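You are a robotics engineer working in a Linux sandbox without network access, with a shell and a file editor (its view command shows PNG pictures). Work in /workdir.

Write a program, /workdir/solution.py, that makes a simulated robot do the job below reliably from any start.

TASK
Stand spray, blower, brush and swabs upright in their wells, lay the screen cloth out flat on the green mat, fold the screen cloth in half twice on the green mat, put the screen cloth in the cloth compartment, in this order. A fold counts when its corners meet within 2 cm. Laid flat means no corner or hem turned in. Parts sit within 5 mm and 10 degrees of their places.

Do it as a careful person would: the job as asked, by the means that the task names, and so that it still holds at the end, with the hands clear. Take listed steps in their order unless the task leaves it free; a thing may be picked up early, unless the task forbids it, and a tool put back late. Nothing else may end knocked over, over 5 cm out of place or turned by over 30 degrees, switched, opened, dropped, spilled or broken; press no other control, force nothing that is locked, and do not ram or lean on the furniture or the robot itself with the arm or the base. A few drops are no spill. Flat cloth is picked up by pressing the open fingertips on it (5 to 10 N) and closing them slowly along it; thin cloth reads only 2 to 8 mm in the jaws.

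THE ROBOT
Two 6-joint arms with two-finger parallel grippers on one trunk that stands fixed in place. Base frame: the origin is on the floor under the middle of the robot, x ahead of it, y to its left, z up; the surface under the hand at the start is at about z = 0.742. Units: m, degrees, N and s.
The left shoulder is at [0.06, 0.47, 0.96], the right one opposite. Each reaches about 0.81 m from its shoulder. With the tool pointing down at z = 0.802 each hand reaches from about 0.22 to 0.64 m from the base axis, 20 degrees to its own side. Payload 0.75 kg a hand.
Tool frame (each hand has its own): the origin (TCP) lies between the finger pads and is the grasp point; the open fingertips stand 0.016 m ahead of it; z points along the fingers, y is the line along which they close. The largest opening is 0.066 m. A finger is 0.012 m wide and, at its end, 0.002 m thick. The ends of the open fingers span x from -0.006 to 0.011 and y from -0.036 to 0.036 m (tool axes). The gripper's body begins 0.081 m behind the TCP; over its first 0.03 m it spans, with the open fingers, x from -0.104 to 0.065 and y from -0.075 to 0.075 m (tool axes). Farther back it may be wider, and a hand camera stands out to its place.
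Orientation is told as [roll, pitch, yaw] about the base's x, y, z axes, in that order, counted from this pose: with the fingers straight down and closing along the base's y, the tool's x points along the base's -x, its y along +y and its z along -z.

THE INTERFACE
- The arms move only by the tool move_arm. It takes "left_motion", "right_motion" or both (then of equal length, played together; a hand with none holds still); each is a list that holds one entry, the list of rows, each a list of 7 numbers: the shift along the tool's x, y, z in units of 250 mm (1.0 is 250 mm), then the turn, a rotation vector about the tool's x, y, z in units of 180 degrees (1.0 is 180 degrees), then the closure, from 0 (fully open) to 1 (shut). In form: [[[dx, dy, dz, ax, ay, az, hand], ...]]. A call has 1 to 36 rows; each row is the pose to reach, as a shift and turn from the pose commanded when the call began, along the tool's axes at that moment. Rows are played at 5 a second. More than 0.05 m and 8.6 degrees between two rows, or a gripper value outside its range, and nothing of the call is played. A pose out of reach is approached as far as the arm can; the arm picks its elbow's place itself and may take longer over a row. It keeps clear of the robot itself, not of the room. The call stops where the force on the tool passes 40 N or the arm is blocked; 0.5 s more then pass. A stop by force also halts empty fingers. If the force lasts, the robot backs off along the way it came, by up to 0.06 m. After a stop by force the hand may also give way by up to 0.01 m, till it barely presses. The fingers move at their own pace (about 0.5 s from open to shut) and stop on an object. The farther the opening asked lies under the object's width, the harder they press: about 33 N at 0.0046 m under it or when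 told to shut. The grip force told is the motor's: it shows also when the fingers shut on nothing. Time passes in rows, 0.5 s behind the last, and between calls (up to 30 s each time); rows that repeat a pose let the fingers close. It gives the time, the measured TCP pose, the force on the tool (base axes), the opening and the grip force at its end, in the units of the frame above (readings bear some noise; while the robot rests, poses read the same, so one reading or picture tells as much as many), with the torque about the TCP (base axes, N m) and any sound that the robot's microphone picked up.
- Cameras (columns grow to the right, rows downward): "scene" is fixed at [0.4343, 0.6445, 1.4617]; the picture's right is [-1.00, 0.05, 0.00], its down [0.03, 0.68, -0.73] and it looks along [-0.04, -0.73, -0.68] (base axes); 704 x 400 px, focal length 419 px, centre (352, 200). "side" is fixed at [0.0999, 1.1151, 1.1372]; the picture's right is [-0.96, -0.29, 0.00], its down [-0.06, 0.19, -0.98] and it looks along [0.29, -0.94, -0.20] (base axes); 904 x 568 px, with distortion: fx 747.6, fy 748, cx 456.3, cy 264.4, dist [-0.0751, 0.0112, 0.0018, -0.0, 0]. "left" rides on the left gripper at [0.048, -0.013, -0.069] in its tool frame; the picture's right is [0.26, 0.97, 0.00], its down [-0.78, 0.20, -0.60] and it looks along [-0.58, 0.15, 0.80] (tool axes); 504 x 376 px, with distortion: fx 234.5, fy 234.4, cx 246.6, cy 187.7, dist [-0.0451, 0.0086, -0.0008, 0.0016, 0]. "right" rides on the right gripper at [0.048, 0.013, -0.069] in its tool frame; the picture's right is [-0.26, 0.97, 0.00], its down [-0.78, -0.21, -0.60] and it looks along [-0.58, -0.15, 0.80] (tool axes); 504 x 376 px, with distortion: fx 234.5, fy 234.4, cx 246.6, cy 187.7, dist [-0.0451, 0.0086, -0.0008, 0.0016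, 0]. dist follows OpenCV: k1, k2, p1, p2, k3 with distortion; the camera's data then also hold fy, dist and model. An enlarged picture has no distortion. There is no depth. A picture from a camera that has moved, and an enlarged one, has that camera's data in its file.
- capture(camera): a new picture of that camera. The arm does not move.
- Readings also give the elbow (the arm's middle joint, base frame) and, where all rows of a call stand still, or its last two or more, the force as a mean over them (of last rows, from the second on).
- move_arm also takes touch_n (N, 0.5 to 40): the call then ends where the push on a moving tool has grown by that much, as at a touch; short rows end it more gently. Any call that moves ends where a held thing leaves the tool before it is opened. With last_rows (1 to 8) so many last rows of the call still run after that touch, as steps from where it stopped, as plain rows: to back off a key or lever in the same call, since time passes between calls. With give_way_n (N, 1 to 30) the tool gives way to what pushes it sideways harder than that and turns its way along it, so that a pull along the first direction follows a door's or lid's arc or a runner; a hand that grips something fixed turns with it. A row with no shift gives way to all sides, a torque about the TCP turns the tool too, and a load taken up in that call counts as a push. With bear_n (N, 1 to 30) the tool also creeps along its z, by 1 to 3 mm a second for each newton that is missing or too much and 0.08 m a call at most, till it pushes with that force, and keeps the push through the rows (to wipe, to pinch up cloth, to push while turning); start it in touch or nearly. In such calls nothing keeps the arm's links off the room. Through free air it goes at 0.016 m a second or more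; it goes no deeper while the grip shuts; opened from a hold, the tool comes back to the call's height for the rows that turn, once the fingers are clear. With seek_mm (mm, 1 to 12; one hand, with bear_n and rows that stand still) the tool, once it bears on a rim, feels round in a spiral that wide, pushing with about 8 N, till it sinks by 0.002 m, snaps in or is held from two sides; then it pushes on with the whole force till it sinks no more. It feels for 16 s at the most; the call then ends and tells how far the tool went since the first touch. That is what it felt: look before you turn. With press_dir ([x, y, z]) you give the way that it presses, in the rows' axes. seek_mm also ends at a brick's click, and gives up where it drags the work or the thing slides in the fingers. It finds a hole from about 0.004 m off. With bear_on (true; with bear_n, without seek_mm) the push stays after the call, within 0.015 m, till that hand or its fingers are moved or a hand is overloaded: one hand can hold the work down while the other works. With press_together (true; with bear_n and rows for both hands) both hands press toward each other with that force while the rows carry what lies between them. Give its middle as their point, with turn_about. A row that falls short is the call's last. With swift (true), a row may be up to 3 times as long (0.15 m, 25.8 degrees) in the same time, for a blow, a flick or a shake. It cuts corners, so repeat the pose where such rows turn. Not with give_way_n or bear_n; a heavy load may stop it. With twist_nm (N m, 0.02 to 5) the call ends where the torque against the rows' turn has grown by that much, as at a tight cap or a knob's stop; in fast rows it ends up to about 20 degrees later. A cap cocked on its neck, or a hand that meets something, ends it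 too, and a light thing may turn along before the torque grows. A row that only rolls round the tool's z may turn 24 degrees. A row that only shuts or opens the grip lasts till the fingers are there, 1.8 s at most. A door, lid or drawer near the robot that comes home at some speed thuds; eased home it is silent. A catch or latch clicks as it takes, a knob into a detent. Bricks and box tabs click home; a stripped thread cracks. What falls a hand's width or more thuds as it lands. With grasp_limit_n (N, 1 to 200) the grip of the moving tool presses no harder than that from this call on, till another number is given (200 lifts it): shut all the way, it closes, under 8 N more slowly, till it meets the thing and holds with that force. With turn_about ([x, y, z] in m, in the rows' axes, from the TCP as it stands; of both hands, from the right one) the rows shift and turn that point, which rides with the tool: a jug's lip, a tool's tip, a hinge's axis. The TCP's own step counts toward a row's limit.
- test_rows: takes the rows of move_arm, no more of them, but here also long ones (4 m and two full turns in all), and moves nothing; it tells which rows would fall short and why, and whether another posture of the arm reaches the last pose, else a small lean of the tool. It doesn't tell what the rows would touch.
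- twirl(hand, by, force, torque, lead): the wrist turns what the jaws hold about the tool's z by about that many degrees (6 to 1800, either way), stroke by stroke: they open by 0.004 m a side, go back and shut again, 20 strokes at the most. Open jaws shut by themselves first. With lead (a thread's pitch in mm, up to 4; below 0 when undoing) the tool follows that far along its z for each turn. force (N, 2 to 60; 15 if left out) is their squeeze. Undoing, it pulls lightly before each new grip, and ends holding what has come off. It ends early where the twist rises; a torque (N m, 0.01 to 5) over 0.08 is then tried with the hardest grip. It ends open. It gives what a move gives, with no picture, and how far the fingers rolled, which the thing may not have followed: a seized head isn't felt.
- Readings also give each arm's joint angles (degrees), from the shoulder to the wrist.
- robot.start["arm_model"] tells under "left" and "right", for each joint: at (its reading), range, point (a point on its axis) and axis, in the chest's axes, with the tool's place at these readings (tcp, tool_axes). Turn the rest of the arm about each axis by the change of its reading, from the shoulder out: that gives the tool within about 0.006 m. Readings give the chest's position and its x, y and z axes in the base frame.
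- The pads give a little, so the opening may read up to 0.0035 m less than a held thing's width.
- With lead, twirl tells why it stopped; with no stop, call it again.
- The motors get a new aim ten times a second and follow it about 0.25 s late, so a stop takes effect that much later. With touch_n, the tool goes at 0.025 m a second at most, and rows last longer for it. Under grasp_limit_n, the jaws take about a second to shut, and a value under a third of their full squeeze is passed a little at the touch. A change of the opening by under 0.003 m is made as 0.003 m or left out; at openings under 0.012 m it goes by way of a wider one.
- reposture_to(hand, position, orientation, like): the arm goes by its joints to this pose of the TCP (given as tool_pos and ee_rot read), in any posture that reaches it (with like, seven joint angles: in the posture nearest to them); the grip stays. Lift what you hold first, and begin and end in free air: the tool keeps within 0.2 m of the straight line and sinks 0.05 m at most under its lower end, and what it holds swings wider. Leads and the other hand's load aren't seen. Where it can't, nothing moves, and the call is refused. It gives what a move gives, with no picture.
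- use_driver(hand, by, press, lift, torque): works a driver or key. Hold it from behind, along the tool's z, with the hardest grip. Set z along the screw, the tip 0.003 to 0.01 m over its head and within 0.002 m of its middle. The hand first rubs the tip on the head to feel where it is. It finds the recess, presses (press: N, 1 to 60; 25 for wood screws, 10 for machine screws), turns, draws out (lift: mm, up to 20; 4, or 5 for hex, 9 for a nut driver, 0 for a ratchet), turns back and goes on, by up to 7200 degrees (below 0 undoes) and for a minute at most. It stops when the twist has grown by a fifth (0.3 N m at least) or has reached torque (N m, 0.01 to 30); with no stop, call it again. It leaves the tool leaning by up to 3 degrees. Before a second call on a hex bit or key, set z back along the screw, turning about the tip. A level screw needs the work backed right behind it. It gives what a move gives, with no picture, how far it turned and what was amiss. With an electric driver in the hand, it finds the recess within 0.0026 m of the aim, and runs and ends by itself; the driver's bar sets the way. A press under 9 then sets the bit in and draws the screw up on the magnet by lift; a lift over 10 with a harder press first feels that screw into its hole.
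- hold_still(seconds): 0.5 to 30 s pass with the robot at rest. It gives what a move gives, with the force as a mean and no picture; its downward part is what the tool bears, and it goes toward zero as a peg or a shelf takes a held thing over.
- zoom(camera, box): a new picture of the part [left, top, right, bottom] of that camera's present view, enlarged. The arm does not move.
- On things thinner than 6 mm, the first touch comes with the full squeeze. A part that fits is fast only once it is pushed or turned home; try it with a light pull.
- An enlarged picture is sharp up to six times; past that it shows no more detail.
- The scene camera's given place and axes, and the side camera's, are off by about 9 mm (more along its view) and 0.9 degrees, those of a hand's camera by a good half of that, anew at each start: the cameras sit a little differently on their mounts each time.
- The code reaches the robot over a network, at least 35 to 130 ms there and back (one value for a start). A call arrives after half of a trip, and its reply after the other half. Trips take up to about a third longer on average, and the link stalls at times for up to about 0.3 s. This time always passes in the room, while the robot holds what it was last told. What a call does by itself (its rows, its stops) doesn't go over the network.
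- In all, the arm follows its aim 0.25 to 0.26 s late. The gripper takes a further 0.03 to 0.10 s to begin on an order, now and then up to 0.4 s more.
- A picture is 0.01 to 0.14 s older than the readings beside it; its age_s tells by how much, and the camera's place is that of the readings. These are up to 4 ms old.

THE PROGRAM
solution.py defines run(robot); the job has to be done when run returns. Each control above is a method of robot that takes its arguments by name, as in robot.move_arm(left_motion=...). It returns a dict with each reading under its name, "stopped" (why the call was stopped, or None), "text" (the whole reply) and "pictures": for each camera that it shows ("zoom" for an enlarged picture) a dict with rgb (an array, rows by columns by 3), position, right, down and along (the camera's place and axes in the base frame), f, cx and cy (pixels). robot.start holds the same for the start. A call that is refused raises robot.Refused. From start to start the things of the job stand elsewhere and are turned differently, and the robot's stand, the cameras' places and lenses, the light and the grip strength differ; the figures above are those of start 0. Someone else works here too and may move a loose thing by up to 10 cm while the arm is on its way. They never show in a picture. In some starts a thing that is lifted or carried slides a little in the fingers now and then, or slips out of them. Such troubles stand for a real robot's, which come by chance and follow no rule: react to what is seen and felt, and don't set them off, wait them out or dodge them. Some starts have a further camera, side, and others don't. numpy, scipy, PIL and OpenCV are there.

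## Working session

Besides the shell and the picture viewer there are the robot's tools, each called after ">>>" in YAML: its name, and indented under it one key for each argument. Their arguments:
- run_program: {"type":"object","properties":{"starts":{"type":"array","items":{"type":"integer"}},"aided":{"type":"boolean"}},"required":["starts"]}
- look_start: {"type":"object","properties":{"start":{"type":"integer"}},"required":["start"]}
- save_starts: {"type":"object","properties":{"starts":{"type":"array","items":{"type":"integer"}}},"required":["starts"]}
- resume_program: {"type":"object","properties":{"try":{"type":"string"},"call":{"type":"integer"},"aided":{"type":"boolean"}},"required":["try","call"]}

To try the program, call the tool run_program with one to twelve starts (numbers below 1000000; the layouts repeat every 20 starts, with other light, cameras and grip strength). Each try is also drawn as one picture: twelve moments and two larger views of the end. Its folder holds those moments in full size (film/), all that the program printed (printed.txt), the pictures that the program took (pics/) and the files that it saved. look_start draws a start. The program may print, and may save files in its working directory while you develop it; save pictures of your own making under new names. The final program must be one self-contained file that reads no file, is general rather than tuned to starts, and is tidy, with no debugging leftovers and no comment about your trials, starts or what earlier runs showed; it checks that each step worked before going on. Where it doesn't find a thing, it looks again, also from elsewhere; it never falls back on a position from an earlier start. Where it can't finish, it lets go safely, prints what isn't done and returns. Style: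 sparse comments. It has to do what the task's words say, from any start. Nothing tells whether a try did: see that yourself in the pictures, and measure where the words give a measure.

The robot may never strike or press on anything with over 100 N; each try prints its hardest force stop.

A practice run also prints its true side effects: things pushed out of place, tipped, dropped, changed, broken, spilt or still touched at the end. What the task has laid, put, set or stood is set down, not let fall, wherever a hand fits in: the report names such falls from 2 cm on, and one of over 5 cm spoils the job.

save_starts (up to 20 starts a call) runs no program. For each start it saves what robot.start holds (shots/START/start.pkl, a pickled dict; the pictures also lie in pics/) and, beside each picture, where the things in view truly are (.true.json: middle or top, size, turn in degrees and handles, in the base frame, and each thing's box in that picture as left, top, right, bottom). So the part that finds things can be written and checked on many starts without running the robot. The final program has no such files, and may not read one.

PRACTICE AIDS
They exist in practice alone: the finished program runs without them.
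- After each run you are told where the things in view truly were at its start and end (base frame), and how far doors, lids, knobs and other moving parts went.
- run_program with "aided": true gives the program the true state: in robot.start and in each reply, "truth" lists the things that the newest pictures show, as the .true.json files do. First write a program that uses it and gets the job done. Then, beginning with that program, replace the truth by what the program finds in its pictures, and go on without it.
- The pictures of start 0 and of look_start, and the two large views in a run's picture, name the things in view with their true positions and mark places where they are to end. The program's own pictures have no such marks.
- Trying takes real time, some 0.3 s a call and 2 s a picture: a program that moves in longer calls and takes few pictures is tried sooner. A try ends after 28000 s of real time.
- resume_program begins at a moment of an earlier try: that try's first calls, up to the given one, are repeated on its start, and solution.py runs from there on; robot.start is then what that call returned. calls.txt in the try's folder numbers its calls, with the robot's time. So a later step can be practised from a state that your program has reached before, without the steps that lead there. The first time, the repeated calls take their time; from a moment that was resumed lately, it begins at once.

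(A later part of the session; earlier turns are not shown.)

```bash
cd /workdir; cat src/h_spread.py; cat src/e_sheet.py
```

```text
# ---------------------------------------------------------------- spreading the cloth

# The fingertips' x from the mat's middle and their height as the cloth hangs and as it is laid.
# It touches down on a shallow slope, so that its lower end trails and is not folded under.
AWAY = [(-0.1, 0.3), (-0.21, 0.255), (-0.085, 0.18), (0.05, 0.05), (0.08, 0.012)]
HOME = [(0.07, 0.285), (0.16, 0.25), (0.075, 0.203), (-0.06, 0.07)]
HOME_END = -0.1


class Lay:
    """The way of both hands as they hang the cloth up between them and lay it on the mat."""

    def __init__(self, mat, steps, turn=0):
        self.frame, self.steps = Rectangle(mat.point([0, 0.022]), mat.yaw + turn, mat.size), steps
        self.way = unit(self.frame.axes[0] * (steps[-1][0] - steps[1][0]))

    def points(self, side, span):
        return [at(self.frame.point([x, SIGN[side] * span / 2]), MAT_Z + height) for x, height in self.steps]

    def poses(self, arm, yaw, span):
        """The poses of one hand, with the yaw nearest to this one that it can have in them all."""
        for change in sorted(range(-180, 180, 15), key=abs):
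            poses = [arm.reach(point, yaw + change, ahead=TIP) for point in self.points(arm.side, span)]
            if all(poses):
                return poses
        raise Lost


class Spreader:
    """Works the cloth out of its heap until it lies flat on the mat."""

    def __init__(self, fingers, mat):
        self.fingers, self.rig, self.mat = fingers, fingers.rig, mat
        self.around, self.trail = mat.point([-0.1, 0.22]), None
        self.away, self.home = Lay(mat, AWAY), Lay(mat, HOME)

    def look(self):
        sheet = see_cloth(self.rig, self.around, [side for side in HANDS if side not in self.fingers.holding()])
        self.around = sheet.centre
        note("look", self.rig, sheet)
        return sheet

    def hanging(self, side):
        """How far the cloth hangs down from this hand, as the other hand and the scene camera see it."""
        rig, tip, watcher = self.rig, self.fingers.tip(side), self.rig.arms[other_than(side)]
        out = watcher.outward(tip)
        rig.move(speed=0.22, **{watcher.side: (at(watcher.shoulder[:2] + 0.25 * towards(out), 0.92), facing(out, 12))})
        points = tip + np.mgrid[-0.08:0.08:0.005, -0.08:0.08:0.005, MAT_Z - tip[2]:0:0.005].reshape(3, -1).T
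        views = [rig.look(watcher.side), rig.look("scene")]
        yellow = np.array([sample(yellowness(view), view.project(points), 0) > 0.5 for view in views])
        inside = yellow.any(0) & (yellow | ~np.array([view.shows(points) for view in views])).all(0)
        length = tip[2] - np.sort(points[inside, 2])[3] if inside.sum() > 50 else 0.0
        log("hanging", round(length, 3), "true", round(tip[2] - true_corners(rig)[:, 2].min(), 3), inside.sum())
        return max(length, 0.2)

    def track(self, side, length=0.37):
        """The fingertips' places as one hand hangs the cloth up and draws it out."""
        top, end = np.array([0.45, -0.13 * SIGN[side]]), np.array([0.33, 0.305 * SIGN[side]])
        steps = (0, 0.41), (0, min(0.41, length + 0.012)), (0.33, length - 0.06), (0.93, 0.035), (1, 0.016)
        return [at(top + (end - top) * part, MAT_Z + height) for part, height in steps]

    def draw_out(self, sheet, corner):
        """Hangs the cloth up by a corner, or else by its middle, and draws it out. Gives whether it could."""
        if corner:
            spots, inward = corner.spots(), corner.inward
        else:
            depth = cv2.distanceTransform(sheet.mask.astype(np.uint8), cv2.DIST_L2, 3)
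            middle = sheet.grid.xy[np.unravel_index(depth.argmax(), depth.shape)]
            spots, inward = [(0, middle, way) for way in towards(np.arange(0, 180, 30)).T], None
        spot, choices = spots[0][1], []
        for side in HANDS:
            track = self.track(side)
            turn = 0 if inward is None else wrap(bearing(track[0] - track[-1]) - bearing(inward))
            keys = [(at(spot, 0.9), 0), (at((spot + track[0][:2]) / 2, 1.1), turn / 2)] + [(key, turn) for key in track]
            choices += [(side, grip, keys) for grip in self.fingers.grips(side, spots, keys)]
        if not choices:
            return False
        fingers, (side, grip, keys) = self.fingers, min(choices, key=lambda choice: choice[1].cost)
        self.rig.park(other_than(side))
        fingers.pinch(sheet if corner else None, {side: grip}, height=0.002 if corner else 0.012)
        yaw = self.rig.arms[side].yaw(grip.pose)
        route, yaw = [fingers.pose(side, key, yaw + turn) for key, turn in keys[:3]], yaw + keys[-1][1]
        for _ in range(2):
            self.around, self.trail = self.mat.point([-0.05, 0.12]), None
            fingers.carry(0.19, **{side: route})
            length = self.hanging(side)
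            track = self.track(side, length)
            fingers.carry(0.17, **{side: [fingers.pose(side, key, yaw) for key in track[1:]]})
            self.trail = unit((track[0] - track[-1])[:2])
            self.around = track[-1][:2] + 0.6 * length * self.trail
            if length < 1.12 * CLOTH or self.widen(side):
                break
            self.rig.park(other_than(side))
            route = [fingers.pose(side, key, yaw) for key in (at(self.around, 1.1), track[0])]
        return True

    def swing(self, poses, turn, lay):
        """The routes that lift both hands from these poses, take them round by the turn and on through the lay."""
        half, routes = (tip_of(poses["left"]) - tip_of(poses["right"])) / 2, {}
        for side, arm in self.rig.arms.items():
            lifted = arm.above(poses[side], 0.06)
            rest = lay.poses(arm, arm.yaw(lifted) + turn, 2 * norm(half))
            position, axes = arm.line(lifted, rest[0], 2)[0]
            bulge = SIGN[side] * (1 - np.cos(np.radians(turn / 2))) * yawed(turn / 2) @ half
            routes[side] = [lifted, arm.reach(position + bulge, arm.yaw((position, axes))) or (position, axes)] + rest
        return routes

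    def pair_up(self, options, turn, lay):
        """The best grips with which the arms stay apart, or None. A hand without options keeps its hold."""
        arms = self.rig.arms
        for pair in sorted(itertools.product(*options.values()), key=lambda pair: sum(grip.cost for grip in pair))[:10]:
            grips = dict(zip(options, pair))
            poses = {side: grips[side].pose if side in grips else arm.goal for side, arm in arms.items()}
            with contextlib.suppress(Lost):
                routes = {side: [arms[side].above(poses[side], 0.12 * (side in grips)), poses[side]] + route
                          for side, route in self.swing(poses, turn, lay).items()}
                if self.rig.gaps(self.rig.paths(routes, 0.4)).min() > 0.006:
                    return grips
        return None

    def plan_lay(self, left, right, lay, held=None):
        """The cost, the grips and the turn that bring two holds on the cloth side by side; or None."""
        line = left.point - right.point
        turn, options = wrap(lay.frame.yaw + 90 - bearing(line)), {}
        for side, spots in ("left", left.spots(-line)), ("right", right.spots(line)):
            if side != held:
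                keys = [(point, turn) for point in lay.points(side, norm(line) - INSET)]
                options[side] = line[1] > -0.05 and self.fingers.grips(side, spots, keys)
                if not options[side]:
                    return None
        grips = self.pair_up(options, turn, lay)
        return grips and (abs(turn) / 60 + sum(grip.cost for grip in grips.values()), grips, turn)

    def hang_and_lay(self, turn, lay):
        """Hangs what both hands hold up between them at the first step, pulls it taut and carries it through the others."""
        fingers, arms = self.fingers, self.rig.arms
        self.around, self.trail = self.mat.point([-0.03, 0.03]), None
        span = norm(fingers.tip("left") - fingers.tip("right"))
        routes = self.swing({side: arm.goal for side, arm in arms.items()}, turn, lay)
        fingers.carry(0.17, **{side: route[:3] for side, route in routes.items()})
        for _ in range(2):
            self.rig.press("right", 2, rows=15, way=-at(lay.frame.axes[1], 0))
            span, before = norm(fingers.tip("left") - fingers.tip("right")) - 0.002, span
            if span < before + 0.035:
                break
        log("span", span, [arm.gap for arm in arms.values()])
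        note("hung", self.rig)
        routes = {side: lay.poses(arms[side], arms[side].yaw(route[-1]), span) for side, route in routes.items()}
        fingers.carry(0.17, **{side: route[1:2] for side, route in routes.items()})
        fingers.carry(0.14, **{side: route[2:] for side, route in routes.items()})
        self.trail = -lay.way

    def set_flat(self):
        """Ends a lay towards the robot: the hem is set down pointing ahead, and the pleats are pulled open."""
        frame, way, routes = self.home.frame, self.home.way, {}
        for side, arm in self.rig.arms.items():
            spot = frame.point([HOME_END, frame.local(tip_of(arm.goal))[1]])
            axes = facing(frame.yaw + 90 + 180 * round((arm.yaw(arm.goal) - frame.yaw - 90) / 180))
            for pitch in range(30, -1, -3):
                routes[side] = [pitched(tipped(at(spot - way * back, MAT_Z + height), axes), way, degrees)
                                for back, height, degrees in ((0, 0.037, pitch), (0.02, 0.009, pitch), (0.02, 0.006, -4))]
                if all(map(arm.can, routes[side])):
                    break
            else:
                raise Lost
        self.fingers.carry(0.07, **routes)
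        self.fingers.smooth({side: 0.065 * way + 0.009 * SIGN[side] * frame.axes[1] for side in HANDS})

    def lag(self, sheet, point):
        """How far a point lies from the end that hung lowest. That end is a true corner, and not a fold."""
        return np.inf if self.trail is None else (sheet.outline @ self.trail).max() - point @ self.trail

    def lay_by_best(self, sheet, pairs, held=None):
        """Lays the cloth by the best of these pairs of holds, given as (cost, left one, right one)."""
        def plans():
            for cost, left, right in sorted(pairs, key=lambda pair: pair[0])[:60]:
                line = left.point - right.point
                last = (isinstance(left, Vertex) and isinstance(right, Vertex) and norm(line) > CLOTH - 0.02
                        and (sheet.centre - right.point) @ left_of(line) < 0)
                lay = self.home if last else self.away
                plan = self.plan_lay(left, right, lay, held)
                if plan:
                    log("  plan", round(cost + plan[0], 2), round(cost, 2), [(type(h).__name__, h.point, round(float(h.flaw), 2)) for h in (left, right)], "turn", round(plan[2]), last)
                    yield cost + plan[0], *plan[1:], lay

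        plan = min(itertools.islice(plans(), 6), key=lambda plan: plan[0], default=None)
        if plan is None:
            return False
        _, grips, turn, lay = plan
        self.fingers.pinch(sheet, grips)
        self.hang_and_lay(turn, lay)
        if lay is self.home:
            self.set_flat()
        return True

    def lay_by_hem(self, sheet, held=None):
        """Lays the cloth by two holds that look like the ends of one hem, if there are such."""
        holds, spread, pairs = sheet.holds(), sheet.area / CLOTH ** 2, []
        holds += [v for v in sheet.vertices if v.flaw >= CLEAN and self.lag(sheet, v.tip) < 0.02 and 50 < v.angle < 130]
        ends = {side: [Hold(self.fingers.tip(side)[:2])] if side == held else holds for side in HANDS}
        slack = DEEP if held else 0.0
        for left, right in itertools.product(*ends.values()):
            span = norm(left.point - right.point)
            if not 0.21 - slack / 2 < span < CLOTH + 0.012:
                continue
            trailing = any(self.lag(sheet, hold.point) < 0.05 and (held or isinstance(hold, Vertex)) for hold in (left, right))
            if spread > 0.76 or trailing and (held or spread > 0.53):
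                sag = max(0.0, sheet.gap_to(np.linspace(left.point, right.point, 12)[2:-2]).max() - slack)
                if sag < 0.03:
                    short = abs(CLOTH - slack - span)
                    pairs.append((2 * (left.flaw + right.flaw) + sag / 0.012 + short / 0.04 - trailing, left, right))
        return self.lay_by_best(sheet, pairs, held)

    def widen(self, held):
        """With a corner in hand, lays the cloth by a hem near the opposite corner, then by the next corner."""
        sheet, anchor = self.look(), Hold(self.fingers.tip(held)[:2])
        reach = norm(sheet.outline - anchor.point)
        log("widen", held, reach.max())
        pairs = []
        for hold in sheet.holds(0.02) if reach.max() > 1.08 * CLOTH else ():
            aside = norm(hold.point - sheet.outline[reach.argmax()])
            if abs(aside - 0.095) < 0.035 and isinstance(hold, Hold):
                cost = abs(aside - 0.09) / 0.02 + 2 * hold.flaw - norm(hold.point - anchor.point) / 0.03
                pairs.append((cost, *(anchor, hold)[::SIGN[held]]))
        if not self.lay_by_best(sheet, pairs, held):
            return False
        self.fingers.release(other_than(held))
        self.lay_by_hem(self.look(), held)
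        return True

    def step(self, sheet):
        """One move that brings the cloth nearer to lying flat. After misses it tries other holds."""
        misses = self.fingers.misses
        if misses < 2 and self.lay_by_hem(sheet):
            return
        if self.trail is None:
            corners = [(v.flaw - 4 * norm(v.point - sheet.centre), v) for v in sheet.vertices if v.flaw < CLEAN]
        else:
            corners = [(v.flaw + self.lag(sheet, v.tip) / 0.025, v) for v in sheet.vertices if self.lag(sheet, v.tip) < 0.06]
        corners = [v for _, v in sorted(corners, key=lambda corner: corner[0])][max(0, misses - 1):]
        log("draw", self.trail, misses, [(v.point, round(v.flaw, 2)) for v in corners])
        any(self.draw_out(sheet, corner) for corner in corners + [None])
# ---------------------------------------------------------------- seeing the cloth

CLOTH = 0.294
CLOTH_Z = MAT_Z + 0.001
# How far outside the hem its outline is seen.
HALO = 0.0025
CLEAN = 1.0
# A pinch leaves a crease that would turn a corner up, so it is made this far along a hem, and just inside it.
DEEP = 0.0445
INSET = 0.0175


def yellowness(view):
    """Above 0.5 on the cloth, in its shadows and its sheen too."""
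    _, red, blue = view.colours(0.6)
    hue, logs = (red > -0.05) & (red < 0.6), view.logs(0.6)
    chroma, sure = np.exp(logs[0]) - np.exp(logs[2]), hue & (red - blue > 1.0)
    level = np.median(chroma[sure]) if sure.sum() > 50 else np.inf
    return hue * np.maximum((red - blue) / 2.0, 1.2 * chroma / level).clip(0, 1)


class Hold:
    """A place on the cloth's outline, with the way into the cloth."""

    def __init__(self, point, inward=None, flaw=0.0):
        self.point, self.inward, self.flaw = point, inward, flaw

    def spots(self, toward=None):
        return [] if self.inward is None else [(0.0, self.point + 0.007 * self.inward, self.inward)]


class Vertex:
    """A convex bend of the cloth's outline, with the two edges that leave it."""

    def __init__(self, outline, index):
        self.tip = outline[index]
        self.edges, anchors, runs = [], [], []
        for way in (-1, 1):
            points = outline[(index + way * np.arange(4, len(outline) // 2)) % len(outline)]
            middle = points[:16].mean(0)
            along = np.linalg.svd(points[:16] - middle)[2][0]
            along *= np.sign(along @ (middle - self.tip))
            reach = (points - self.tip) @ along
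            astray = abs((points - middle) @ left_of(along)) > 0.004 + 0.1 * reach
            self.edges.append(along)
            anchors.append(middle)
            runs.append(reach[np.argmax(np.r_[astray[1:], True])])
        self.inward = unit(sum(self.edges))
        self.angle = np.degrees(np.arccos(np.clip(self.edges[0] @ self.edges[1], -1, 1)))
        normals = left_of(np.array(self.edges))
        self.normals = normals * np.sign(normals @ self.inward)[:, None]
        self.point = self.tip
        if 50 < self.angle < 130:
            self.point = np.linalg.solve(self.normals, (self.normals * anchors).sum(1))
        self.blunt = norm(self.point - self.tip)
        self.flaw = abs(self.angle - 90) / 25 + self.blunt / 0.025 + max(0.0, 1 - min(runs) / 0.09)

    def spots(self, toward=None):
        """Places to pinch, as (cost, middle, way of closing); the best closes across the way to the other hand."""
        return [(0.0 if toward is None else 4 * abs(edge @ unit(toward)), self.point + DEEP * edge + INSET * normal, edge)
                for edge, normal in zip(self.edges, self.normals)]


class Sheet:
    """The cloth's outline on the table."""

    def __init__(self, grid, mask, z):
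        cells = max(cv2.findContours(mask.astype(np.uint8), cv2.RETR_EXTERNAL, cv2.CHAIN_APPROX_NONE)[0], key=len)
        rough = gaussian_filter(grid.points(cells[:, 0]), (1.2, 0), mode="wrap")
        rough = np.vstack([rough, rough[:1]])
        length = np.r_[0, np.cumsum(norm(np.diff(rough, axis=0)))]
        outline = np.stack([np.interp(np.arange(0, length[-1], 0.002), length, c) for c in rough.T], -1)
        area = (left_of(outline) * np.roll(outline, -1, 0)).sum() / 2
        self.grid, self.mask, self.z = grid, mask, z
        self.outline, self.area = outline[::1 if area > 0 else -1], abs(area)
        self.centre = grid.xy[mask].mean(0)
        self.box = Rectangle.around(self.outline)
        before = self.outline - np.roll(self.outline, 10, 0)
        after = np.roll(before, -10, 0)
        bend = np.degrees(np.arctan2((left_of(before) * after).sum(1), (before * after).sum(1)))
        self.bend, self.normals = bend, left_of(unit(np.roll(self.outline, -4, 0) - np.roll(self.outline, 4, 0)))
        peaks = (bend > 28) & (bend == np.max([np.roll(bend, k) for k in range(-10, 11)], 0))
        self.vertices = [Vertex(self.outline, k) for k in np.flatnonzero(peaks)]

    def nearest(self, point):
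        return min(self.vertices, key=lambda v: norm(v.point - point))

    def holds(self, clear=0.035):
        """The clean corners, and places on smooth stretches of the outline."""
        tips = np.array([v.tip for v in self.vertices] + [[9, 9]])
        smooth = ((abs(self.bend) < 20) & self.covers(self.outline + 0.032 * self.normals)
                  & (norm(self.outline[:, None] - tips).min(1) > clear))
        return [v for v in self.vertices if v.flaw < CLEAN] + [
            Hold(self.outline[k], self.normals[k], CLEAN + abs(self.bend[k]) / 40) for k in np.flatnonzero(smooth)[::5]]

    def covers(self, points):
        return sample(np.float32(self.mask), self.grid.cells(points), 0) > 0.5

    def shift_in(self, view, spot, reach):
        """How far the outline near a spot lies from where it was, by a closer view."""
        near = (norm(self.outline - spot) < 0.07) & view.shows(np.c_[self.outline, np.full(len(self.outline), self.z)])
        tries = np.mgrid[-reach:reach + 1e-4:0.001, -reach:reach + 1e-4:0.001].reshape(2, -1).T
        yellow = cv2.GaussianBlur(np.float32(yellowness(view) > 0.5), (0, 0), 1.5)
        inner, outer = (self.outline[near] + tries[:, None] + step * self.normals[near] for step in (0.0025, -0.0025))
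        inner, outer = (sample(yellow, view.project(np.dstack([xy, np.full(xy.shape[:2], self.z)])), 0) for xy in (inner, outer))
        rating = (inner - outer).sum(1) / (near.sum() + 3) - 0.12 * norm(tries) / reach
        log("shift", tries[rating.argmax()], round(rating.max(), 2), near.sum())
        if rating.max() < 0.22:
            raise Lost
        return tries[rating.argmax()]

    def gap_to(self, points):
        return norm(np.asarray(points)[..., None, :] - self.outline).min(-1)

    def corners(self):
        """Where straight lines through its sides meet, as [near, far][right, left]; or None."""
        local, half, lines = self.box.local(self.outline), self.box.size / 2, []
        for axis, sign in itertools.product((0, 1), (-1, 1)):
            side = local[(sign * local[:, axis] > half[axis] - 0.03) & (abs(local[:, 1 - axis]) < half[1 - axis] - 0.032)]
            if len(side) < 20:
                return None
            slope, offset = np.polyfit(side[:, 1 - axis], side[:, axis], 1)
            lines.append(np.r_[np.roll([1, -slope], axis), offset])
        return self.box.point([[np.linalg.solve([a[:2], b[:2]], [a[2], b[2]]) for b in lines[2:]] for a in lines[:2]])

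    def misfit(self, depth, width):
        """How far it is from a full rectangle of this size along x and y: by its sides' lengths, and by their bends."""
        corners = self.corners()
        if corners is None:
            return np.inf, np.inf
        ring = corners.reshape(4, 2)[[0, 2, 3, 1]]
        lengths = norm(np.roll(ring, -1, 0) - ring) - 2 * HALO - (depth, width, depth, width)
        rim = np.linspace(ring, np.roll(ring, -1, 0), 100).reshape(-1, 2)
        gaps = norm(rim[:, None] - self.outline)
        return abs(lengths).max(), max(gaps.min(0).max(), gaps.min(1).max())


def sheet_in(views, z):
    """The cloth where all hand cameras that see a place show it, or None. The scene camera fills in the rest."""
    grid = Raster((0.12, -0.75), (0.85, 0.55), 0.0015)
    points = np.dstack([grid.xy, np.full(grid.shape, z)])[::3, ::3]
    yellow = np.array([grid.warp(view, yellowness(view), z) > 0.5 for view in views])
    shown = np.array([cv2.resize(view.shows(points).astype(np.uint8), grid.shape[::-1]) > 0 for view in views[:-1]])
    mask = np.where(shown.any(0), (yellow[:-1] | ~shown).all(0), yellow.any(0))
    parts = blobs(morph(mask, cv2.MORPH_CLOSE, 5), 1000)
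    return Sheet(grid, parts[0], z) if parts else None


def see_cloth(rig, around, sides=HANDS, distance=0.48, z=CLOTH_Z):
    """Looks at the cloth with these hands, and again from elsewhere if it is not where it was thought."""
    for elsewhere in ((0.38, 0.15), (0.45, -0.15), (0.42, -0.4), (0.55, 0.2), (0.42, 0.0)):
        rig.lift(*sides, height=0.9)
        rig.move(speed=0.22, closures=dict.fromkeys(sides, 0.0),
                 **{side: rig.vantage(side, at(around, z), distance) for side in sides})
        region = at(around, z) + 0.25 * np.array(list(itertools.product((-1, 1), (-1, 1), (0,))))
        views = [rig.look(side) for side in sides] + [rig.look_at("scene", region, 1.0)]
        sheet = sheet_in(views, z)
        if sheet and norm(sheet.centre - around) < 0.13:
            sheet.views = views
            return sheet
        around = sheet.centre if sheet else np.array(elsewhere)
    raise GiveUp("the cloth was not found")
```

```bash
cd /workdir; cat src/b_arms.py
```

```text
# ---------------------------------------------------------------- arms

JOINTS = [0, 1, 3, 4, 5, 6]
# How far each joint trails its aim, by friction and by droop: a fixed part and a part per N m.
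FRICTION = np.radians([[0.17, 0.50, 0.48, 0.17, 0.24, 0.20], [0, 0.10, 0, 0, 0, 0]])
DROOP = np.radians([[0, 0.25, 0, 0, 0, 0], [0, 0.17, 0.11, 0.7, 0.38, 0]])
# Error terms of an arm: joint zeros, sag per N m, stand shift, camera shift, camera turn.
ERROR_MEAN = np.r_[np.zeros(6), np.radians([0, 0.04, 0.13, 0, -0.3, 0]), np.zeros(9)]
ERROR_SPREAD = np.r_[np.radians([1, 1, 1, 3, 1.5, 3]), np.radians([0.01, 0.03, 0.05, 0.3, 0.2, 0.1]),
                     [0.003] * 3, [0.005] * 3, np.radians([0.5] * 3)]

# Balls that fit closely around a hand: x, y, z in its tool frame, and the radius.
HAND_HULL = np.array([(-0.088, 0, -0.115, 0.033), (-0.05, 0, -0.125, 0.035), (0.05, 0, -0.08, 0.03), (0, 0, -0.125, 0.055),
                      (0, -0.05, -0.1, 0.035), (0, 0.05, -0.1, 0.035), (0, 0, -0.17, 0.045), (0, 0, -0.2, 0.045),
                      (0, -0.03, -0.05, 0.025), (0, 0.03, -0.05, 0.025), (0, 0, -0.005, 0.035)])


class Arm:
    """Kinematics of one arm, with the errors between its readings and its true pose."""

    def __init__(self, side, start):
        model = start["arm_model"][side]
        chest, chest_axes = np.array(start["chest position"]), np.array(start["chest axes"]).T
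        self.side = side
        self.zero = np.radians(model["at"])[JOINTS]
        self.limits = np.radians(model["range"])[JOINTS]
        self.pivots = chest + np.array(model["point"])[JOINTS] @ chest_axes.T
        self.hinges = unit(np.array(model["axis"])[JOINTS] @ chest_axes.T)
        u, _, v = np.linalg.svd(chest_axes @ np.array(model["tool_axes"]).T)
        self.home = (chest + chest_axes @ model["tcp"], u @ v)
        self.shoulder = self.pivots[1]
        self.hand_length = norm(self.home[0] - self.pivots[4])
        self.links = norm(np.diff(self.pivots[[1, 2, 4]], axis=0))
        self.span = self.links.sum()
        upper, lower = unit(np.diff(self.pivots[[1, 2, 4]], axis=0))
        self.straight_elbow = self.zero[2] - np.arccos(upper @ lower)
        position, axes = View(start["pictures"][side]).told
        tcp = np.array(start[side + "_tool_pos"])
        self.mount = (self.home[1].T @ (position - tcp), self.home[1].T @ axes)
        self.errors = ERROR_MEAN.copy()
        self.joints = self.zero.copy()
        self.read(start)
        self.wanted = self.joints.copy()
        self.aim = self.forward(self.joints)[:2]
        self.aim_known = False
        self.goal = self.pose
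        self.closure = float(np.clip(1 - self.gap / JAW, 0, 1))

    def forward(self, joints):
        turn, shift, pivots, hinges = np.eye(3), np.zeros(3), [], []
        for pivot, hinge, angle in zip(self.pivots, self.hinges, joints - self.zero):
            pivots.append(turn @ pivot + shift)
            hinges.append(turn @ hinge)
            step = rotation(hinge * angle)
            shift = shift + turn @ (pivot - step @ pivot)
            turn = turn @ step
        return turn @ self.home[0] + shift, turn @ self.home[1], np.array(pivots), np.array(hinges)

    def inverse(self, position, axes, joints):
        stretch = position - self.hand_length * axes[:, 2] - self.shoulder
        position = position - unit(stretch) * max(0.0, norm(stretch) - self.span + 0.001)
        for _ in range(25):
            p, r, pivots, hinges = self.forward(joints)
            miss = np.r_[position - p, turn_between(r, axes)]
            if norm(miss) < 2e-5:
                break
            jacobian = np.vstack([np.cross(hinges, p - pivots).T, hinges.T])
            step = np.linalg.solve(jacobian.T @ jacobian + 1e-5 * np.eye(6), jacobian.T @ miss)
            joints = joints + step * min(1.0, 0.3 / norm(step))
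            joints[2] = max(joints[2], self.straight_elbow + 0.05)
        return joints

    def torques(self, joints):
        tcp, axes, pivots, hinges = self.forward(joints)
        centres = np.array([pivots[0], *((pivots[1:5] + pivots[2:6]) / 2), tcp - axes @ [0.01, 0, 0.095]])
        weights = -9.81 * np.outer([0, 0.8, 0.35, 0.4, 0.12, 0.55], UP)
        return np.array([np.cross(centres[j:] - pivots[j], weights[j:]).sum(0) @ hinges[j] for j in range(6)])

    def servo_aim(self, joints, way):
        """The joint aim that brings the arm to these joints when it moves this way (-1 to 1 for each)."""
        load = self.torques(joints)
        return joints - DROOP[0] - DROOP[1] * load + way * (FRICTION[0] + FRICTION[1] * abs(load))

    def true_pose(self, joints, errors=None, torques=None):
        errors = self.errors if errors is None else errors
        torques = self.torques(joints) if torques is None else torques
        position, axes = self.forward(joints + errors[:6] + errors[6:12] * torques)[:2]
        return position + errors[12:15], axes

    def joints_for(self, pose, seed):
        """The joint readings at which the tool truly has this pose."""
        joints = self.inverse(pose[0] - self.errors[12:15], pose[1], seed + self.errors[:6]) - self.errors[:6]
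        return joints - self.errors[6:12] * self.torques(joints)

    def camera(self, tool, errors=None):
        errors = self.errors if errors is None else errors
        return (tool[0] + tool[1] @ (self.mount[0] + errors[15:18]),
                tool[1] @ rotation(errors[18:21]) @ self.mount[1])

    def joints_of(self, view):
        axes = view.told[1] @ self.mount[1].T
        return self.inverse(view.told[0] - axes @ self.mount[0], axes, self.joints)

    def read(self, reply):
        axes = Rotation.from_euler("xyz", reply[self.side + "_ee_rot"], degrees=True).as_matrix() @ POINTING_DOWN
        rough = np.radians(reply[self.side + "_joint angles"])[JOINTS]
        self.joints = self.inverse(np.array(reply[self.side + "_tool_pos"]), axes, rough)
        self.gap = reply[self.side + "_finger_gap"]

    @property
    def pose(self):
        return self.true_pose(self.joints)

    def outward(self, point):
        return bearing(np.asarray(point)[:2] - self.shoulder[:2])

    def can(self, pose):
        """Whether the pose is in reach, clear of the joints' ends and of a straight wrist."""
        position, axes = pose
        stretch = position - self.hand_length * axes[:, 2] - self.shoulder
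        if not 0.19 < norm(stretch) < self.span - 0.014:
            return False
        upper = self.upper_arm(stretch)
        forearm = unit(stretch - upper)
        hinge = unit(np.cross(forearm, axes[:, 2]))
        return (unit(upper)[2] > np.sin(np.radians(11)) and hinge @ np.cross(UP, unit(at(stretch, 0))) > -0.5
                and hinge @ axes[:, 1] > -0.93 and np.cos(np.radians(119)) < forearm @ axes[:, 2] < np.cos(np.radians(20)))

    def upper_arm(self, stretch):
        """From the shoulder to the elbow, when the wrist is this far from the shoulder."""
        length, (upper, lower) = norm(stretch), self.links
        angle = np.arcsin(stretch[2] / length) + np.arccos(min(1.0, (upper ** 2 + length ** 2 - lower ** 2) / (2 * upper * length)))
        return upper * (unit(at(stretch, 0)) * np.cos(angle) + UP * np.sin(angle))

    def hull(self, pose):
        """Centres and radii of balls around the hand and the forearm."""
        wrist = pose[0] - self.hand_length * pose[1][:, 2]
        forearm = np.linspace(wrist, self.shoulder + self.upper_arm(wrist - self.shoulder), 7)
        return np.r_[pose[0] + HAND_HULL[:, :3] @ pose[1].T, forearm], np.r_[HAND_HULL[:, 3], np.full(7, 0.04)]

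    def reach(self, point, yaw=None, least=0, most=70, ahead=0.0):
        """The pose at a point that leans outward no more than it has to, or None."""
        out = self.outward(point)
        for lean in np.arange(least, most + 0.1, 2):
            axes = facing(out, lean, 0 if yaw is None else yaw - out)
            if self.can((point - ahead * axes[:, 2], axes)):
                return point - ahead * axes[:, 2], axes
        return None

    def level(self, point, yaw):
        """The most upright pose that has both fingertips at the height of the point, or None."""
        for lean in sorted(range(-30, 41, 2), key=abs):
            axes = facing(yaw, lean)
            if self.can((point - TIP * axes[:, 2], axes)):
                return point - TIP * axes[:, 2], axes
        return None

    def bulk(self):
        """Balls, as (centre, radius), that enclose the arm and the hand."""
        tcp, axes = self.pose
        joints = self.forward(self.joints + self.errors[:6])[2][[1, 2, 4]]
        chain = np.vstack([self.shoulder - 0.1 * UP, joints, tcp - 0.12 * axes[:, 2]])
        balls = [(p, 0.07) for a, b in zip(chain, chain[1:]) for p in np.linspace(a, b, 6)]
        return balls + [(tcp + axes @ [x, 0, z], radius) for x, z, radius in (
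            (-0.05, -0.13, 0.1), (0.02, -0.11, 0.09), (0.06, -0.075, 0.045), (0, -0.055, 0.03 + self.gap / 2),
            (0, -0.025, 0.02 + self.gap / 2), (0, 0.003, 0.015 + self.gap / 2))]

    def above(self, pose, height):
        """A pose higher up with the same yaw."""
        return self.reach(pose[0] + height * UP, self.yaw(pose)) or (pose[0] + height * UP, pose[1])

    def yaw(self, pose):
        return bearing(-(rotation(-tilt_of(pose)) @ pose[1])[:, 0])

    def blend(self, a, b, part):
        """Orientation between two poses; the roll goes the way round that the wrist allows."""
        def split(pose):
            out = self.outward(pose[0])
            return np.r_[tilt_of(pose), out + wrap(self.yaw(pose) - out)]
        mixed = split(a) * (1 - part) + split(b) * part
        return rotation(mixed[:3]) @ facing(mixed[3])

    def line(self, start, end, count):
        return [(start[0] + (end[0] - start[0]) * k / count, self.blend(start, end, k / count))
                for k in range(1, count + 1)]

    def rows_needed(self, start, end, speed):
        path = [start] + self.line(start, end, 4)
        turn = sum(norm(turn_between(a[1], b[1])) for a, b in zip(path, path[1:]))
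        return max(1, int(np.ceil(max(norm(end[0] - start[0]) / (speed / 5), np.degrees(turn) / 6.5))))


class Rig:
    """The robot, moved and looked through in true coordinates."""

    def __init__(self, robot):
        self.robot = robot
        self.arms = {side: Arm(side, robot.start) for side in HANDS}
        self.scene = View(robot.start["pictures"]["scene"]).told
        self.reply = robot.start

    def take(self, reply):
        self.reply = reply
        for arm in self.arms.values():
            arm.read(reply)
        return reply

    def send(self, plans, **options):
        """Plays lists of (joint aims, closure). Gives the reason of a stop, or None."""
        rows = {side: [(*self.arms[side].forward(q)[:2], closure) for q, closure in plan]
                for side, plan in plans.items()}
        last = {side: self.arms[side].aim for side in plans}
        steps = []
        for row in zip(*rows.values()):
            row = dict(zip(rows, row))
            turns = {side: turn_between(last[side][1], row[side][1]) for side in row}
            longest = max(max(norm(row[s][0] - last[s][0]) / 0.049, norm(turns[s]) / 0.147) for s in row)
            parts = 1 + int(longest / (3 if options.get("swift") else 1))
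            for part in np.arange(1, parts + 1) / parts:
                steps.append({s: (last[s][0] + (row[s][0] - last[s][0]) * part,
                                  rotation(turns[s] * part) @ last[s][1], row[s][2]) for s in row})
            last = row
        for chunk in np.array_split(np.arange(len(steps)), -(-len(steps) // 36)):
            motions = {}
            for side in plans:
                origin, axes = self.arms[side].aim
                motions[side + "_motion"] = [[
                    [*map(float, axes.T @ (p - origin) / 0.25), *map(float, axes.T @ turn_between(axes, r) / np.pi),
                     float(np.clip(closure, 0, 1))] for p, r, closure in (steps[k][side] for k in chunk)]]
            stopped = self.take(self.robot.move_arm(**motions, **options))["stopped"]
            for side in plans:
                arm = self.arms[side]
                arm.aim, arm.closure = steps[chunk[-1]][side][:2], steps[chunk[-1]][side][2]
                if stopped:
                    arm.aim, arm.goal, arm.wanted = arm.forward(arm.joints)[:2], arm.pose, arm.joints
                    arm.aim_known = False
            if stopped:
                return stopped
        return None

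    def follow(self, paths, closures=None, relax=True, **options):
        """Follows equally long lists of true poses, leading each joint by its friction."""
        plans = {}
        for side, path in paths.items():
            arm = self.arms[side]
            joints, ways = [arm.wanted], [np.zeros(6)]
            for pose in path:
                joints.append(arm.joints_for(pose, joints[-1]))
                ways.append(np.clip(ways[-1] + (joints[-1] - joints[-2]) / np.radians(0.3), -1, 1))
            shut = np.broadcast_to((closures or {}).get(side, arm.closure), len(path))
            plans[side] = [(arm.servo_aim(q, way), c) for q, way, c in zip(joints[1:], ways[1:], shut)]
            if relax:
                plans[side] += [plans[side][-1]] * 2 + [(arm.servo_aim(joints[-1], 0), shut[-1])]
            arm.goal, arm.wanted = path[-1], joints[-1]
        return self.send(plans, **options)

    def paths(self, routes, speed):
        """The rows along straight lines through equally long lists of poses."""
        paths = {side: route[:1] for side, route in routes.items()}
        for leg in list(zip(*routes.values()))[1:]:
            count = max(self.arms[side].rows_needed(paths[side][-1], end, speed) for side, end in zip(routes, leg))
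            for side, end in zip(routes, leg):
                paths[side] += self.arms[side].line(paths[side][-1], end, count)
        return paths

    def gaps(self, paths):
        """The room between the two arms in each row."""
        gaps = []
        for row in zip(*paths.values()):
            (a, a_radii), (b, b_radii) = (arm.hull(dict(zip(paths, row)).get(side, arm.goal)) for side, arm in self.arms.items())
            gaps.append((norm(a[:, None] - b) - a_radii[:, None] - b_radii).min())
        return np.array(gaps)

    def move(self, speed=0.17, closures=None, relax=True, close=False, **routes):
        """Goes in straight lines through a pose, or a list of poses, for each hand given. They may only meet if close."""
        routes = {side: route if isinstance(route, list) else [route] for side, route in routes.items()}
        paths = self.paths({side: [self.arms[side].goal] + route for side, route in routes.items()}, speed)
        gaps = self.gaps(paths)
        if gaps.min() < min(0.0, gaps[0]) - 0.004 and not close:
            log("TOO NEAR", gaps.round(3))
            return "the arms would meet"
        for side in routes:
            arm = self.arms[side]
            if not arm.aim_known and arm.goal[0][2] > TABLE_Z + 0.04:
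                self.synchronise(side)
        stopped = self.follow({side: path[1:] for side, path in paths.items()}, closures, relax)
        for side in routes:
            arm = self.arms[side]
            if abs(arm.wanted - arm.joints).max() > np.radians(2.5) or norm(arm.pose[0] - arm.goal[0]) > 0.009:
                arm.aim_known = False
        return stopped

    def settle(self, *sides, within=0.0012):
        """Nudges the joints until the tools are at their goals."""
        extra = {side: np.zeros(6) for side in sides}
        for side in sides:
            if not self.arms[side].aim_known and self.arms[side].goal[0][2] > TABLE_Z + 0.04:
                self.synchronise(side)
        for _ in range(4):
            plans = {}
            for side in sides:
                arm = self.arms[side]
                miss = arm.wanted - arm.joints
                if norm(arm.pose[0] - arm.goal[0]) > within or norm(miss) > np.radians(1.0):
                    extra[side] = np.where(extra[side] * miss > 0, extra[side], 0) + 0.7 * miss.clip(-0.02, 0.02)
                    push = arm.servo_aim(arm.wanted + extra[side], 0.9 * np.tanh(miss / np.radians(0.04)))
                    plans[side] = [(push, arm.closure)] * 3 + [(arm.servo_aim(arm.wanted, 0), arm.closure)]
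            if not plans or self.send(plans):
                return

    def home_in(self, side, poses):
        """Goes through poses that lie close together, adding at each what the joints fell short by before."""
        arm, way, extra = self.arms[side], np.zeros(6), np.zeros(6)
        for pose in poses:
            joints = arm.joints_for(pose, arm.wanted)
            way = np.clip(way + (joints - arm.wanted) / np.radians(0.3), -1, 1)
            arm.goal, arm.wanted = pose, joints
            if self.send({side: [(arm.servo_aim(joints + extra, way), arm.closure)] * 2}):
                raise Lost
            extra += 0.7 * (joints - arm.joints).clip(-0.01, 0.01)
            log("  home", ((arm.pose[0] - pose[0]) * 1000).round(1), np.degrees(arm.joints - joints).round(2))

    def synchronise(self, side):
        """Makes the controller's aim known again; only in free air."""
        arm = self.arms[side]
        position, axes = arm.forward(arm.servo_aim(arm.wanted, 0))[:2]
        angles = Rotation.from_matrix(axes @ POINTING_DOWN).as_euler("xyz", degrees=True)
        like = np.zeros(7)
        like[JOINTS] = np.degrees(arm.wanted)
        try:
            self.take(self.robot.reposture_to(hand=side, position=position.tolist(), orientation=angles.tolist(),
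                                              like=like.tolist()))
            arm.aim, arm.aim_known = (position, axes), True
        except self.robot.Refused:
            pass

    def jaws(self, openings, rows=2, **options):
        """Sets the opening, in metres, of each hand given."""
        plans = {}
        for side, opening in openings.items():
            arm = self.arms[side]
            still = arm.inverse(*arm.aim, arm.wanted)
            plans[side] = [(still, closure) for closure in np.linspace(arm.closure, 1 - opening / JAW, rows + 1)[1:]]
        return self.send(plans, **options)

    def press(self, side, force, opening=None, rows=3, way=-UP, **options):
        """Bears with a force, straight down unless told otherwise, and may close the fingers meanwhile."""
        arm = self.arms[side]
        opening = JAW * (1 - arm.closure) if opening is None else opening
        aim = arm.aim
        stopped = self.jaws({side: opening}, rows, bear_n=force, press_dir=(way @ aim[1]).tolist(), **options)
        if not stopped:
            arm.aim = (aim[0] + way * (way @ (arm.forward(arm.joints)[0] - aim[0])), aim[1])
        arm.goal, arm.wanted, arm.aim_known = arm.pose, arm.joints, False
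        return stopped

    def look(self, camera, box=None):
        if box is None:
            view = View(self.robot.capture(camera=camera)["pictures"][camera])
        else:
            view = View(self.robot.zoom(camera=camera, box=[int(v) for v in box])["pictures"]["zoom"])
        view.camera, view.tool = camera, None
        view.balls = [ball for side in HANDS if side != camera for ball in self.arms[side].bulk()]
        if camera == "scene":
            view.position, view.axes = self.scene
        else:
            arm = self.arms[camera]
            view.joints, view.gap = arm.joints_of(view), arm.gap
            view.tool = arm.true_pose(view.joints)
            view.position, view.axes = arm.camera(view.tool)
        return view

    def look_at(self, camera, points, margin=1.15):
        """An enlarged picture that takes in these points."""
        frame = View(self.robot.start["pictures"][camera])
        pose = self.scene if camera == "scene" else self.arms[camera].camera(self.arms[camera].pose)
        pixels = np.clip(frame.project(points, pose), 0, frame.size)
        low, high = pixels.min(0), pixels.max(0)
        half = frame.size / 2 * np.clip(((high - low) * margin / frame.size).max(), 1 / 6, 1)
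        middle = np.clip((low + high) / 2, half, frame.size - half)
        if half[0] > 0.45 * frame.size[0]:
            return self.look(camera)
        return self.look(camera, np.round(np.r_[middle - half, middle + half]))

    def lift(self, *sides, height=0.87):
        """Raises those hands straight up that are lower than this."""
        low = {side: self.arms[side].goal for side in sides if self.arms[side].goal[0][2] < height - 0.01}
        if low:
            self.move(relax=False, **{side: [(pose[0] + 0.03 * UP, pose[1]), self.arms[side].above(pose, max(height - pose[0][2], 0.03))]
                                      for side, pose in low.items()})

    def vantage(self, side, target, distance):
        """A pose from which the hand's camera sees the target between the open fingers."""
        arm = self.arms[side]
        for lean in range(0, 62, 3):
            axes = facing(arm.outward(target), lean)
            pose = (target - axes @ (arm.mount[0] + distance * unit([-0.42, 0, 1])), axes)
            if arm.can(pose):
                return pose
        return self.parked(side)

    def parked(self, side):
        arm = self.arms[side]
        out = 12.0 if side == "left" else 0.0
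        return at(arm.shoulder[:2] + 0.27 * towards(out), 1.03), facing(out)

    def park(self, *sides):
        self.move(speed=0.22, **{side: self.parked(side) for side in sides or HANDS})
```

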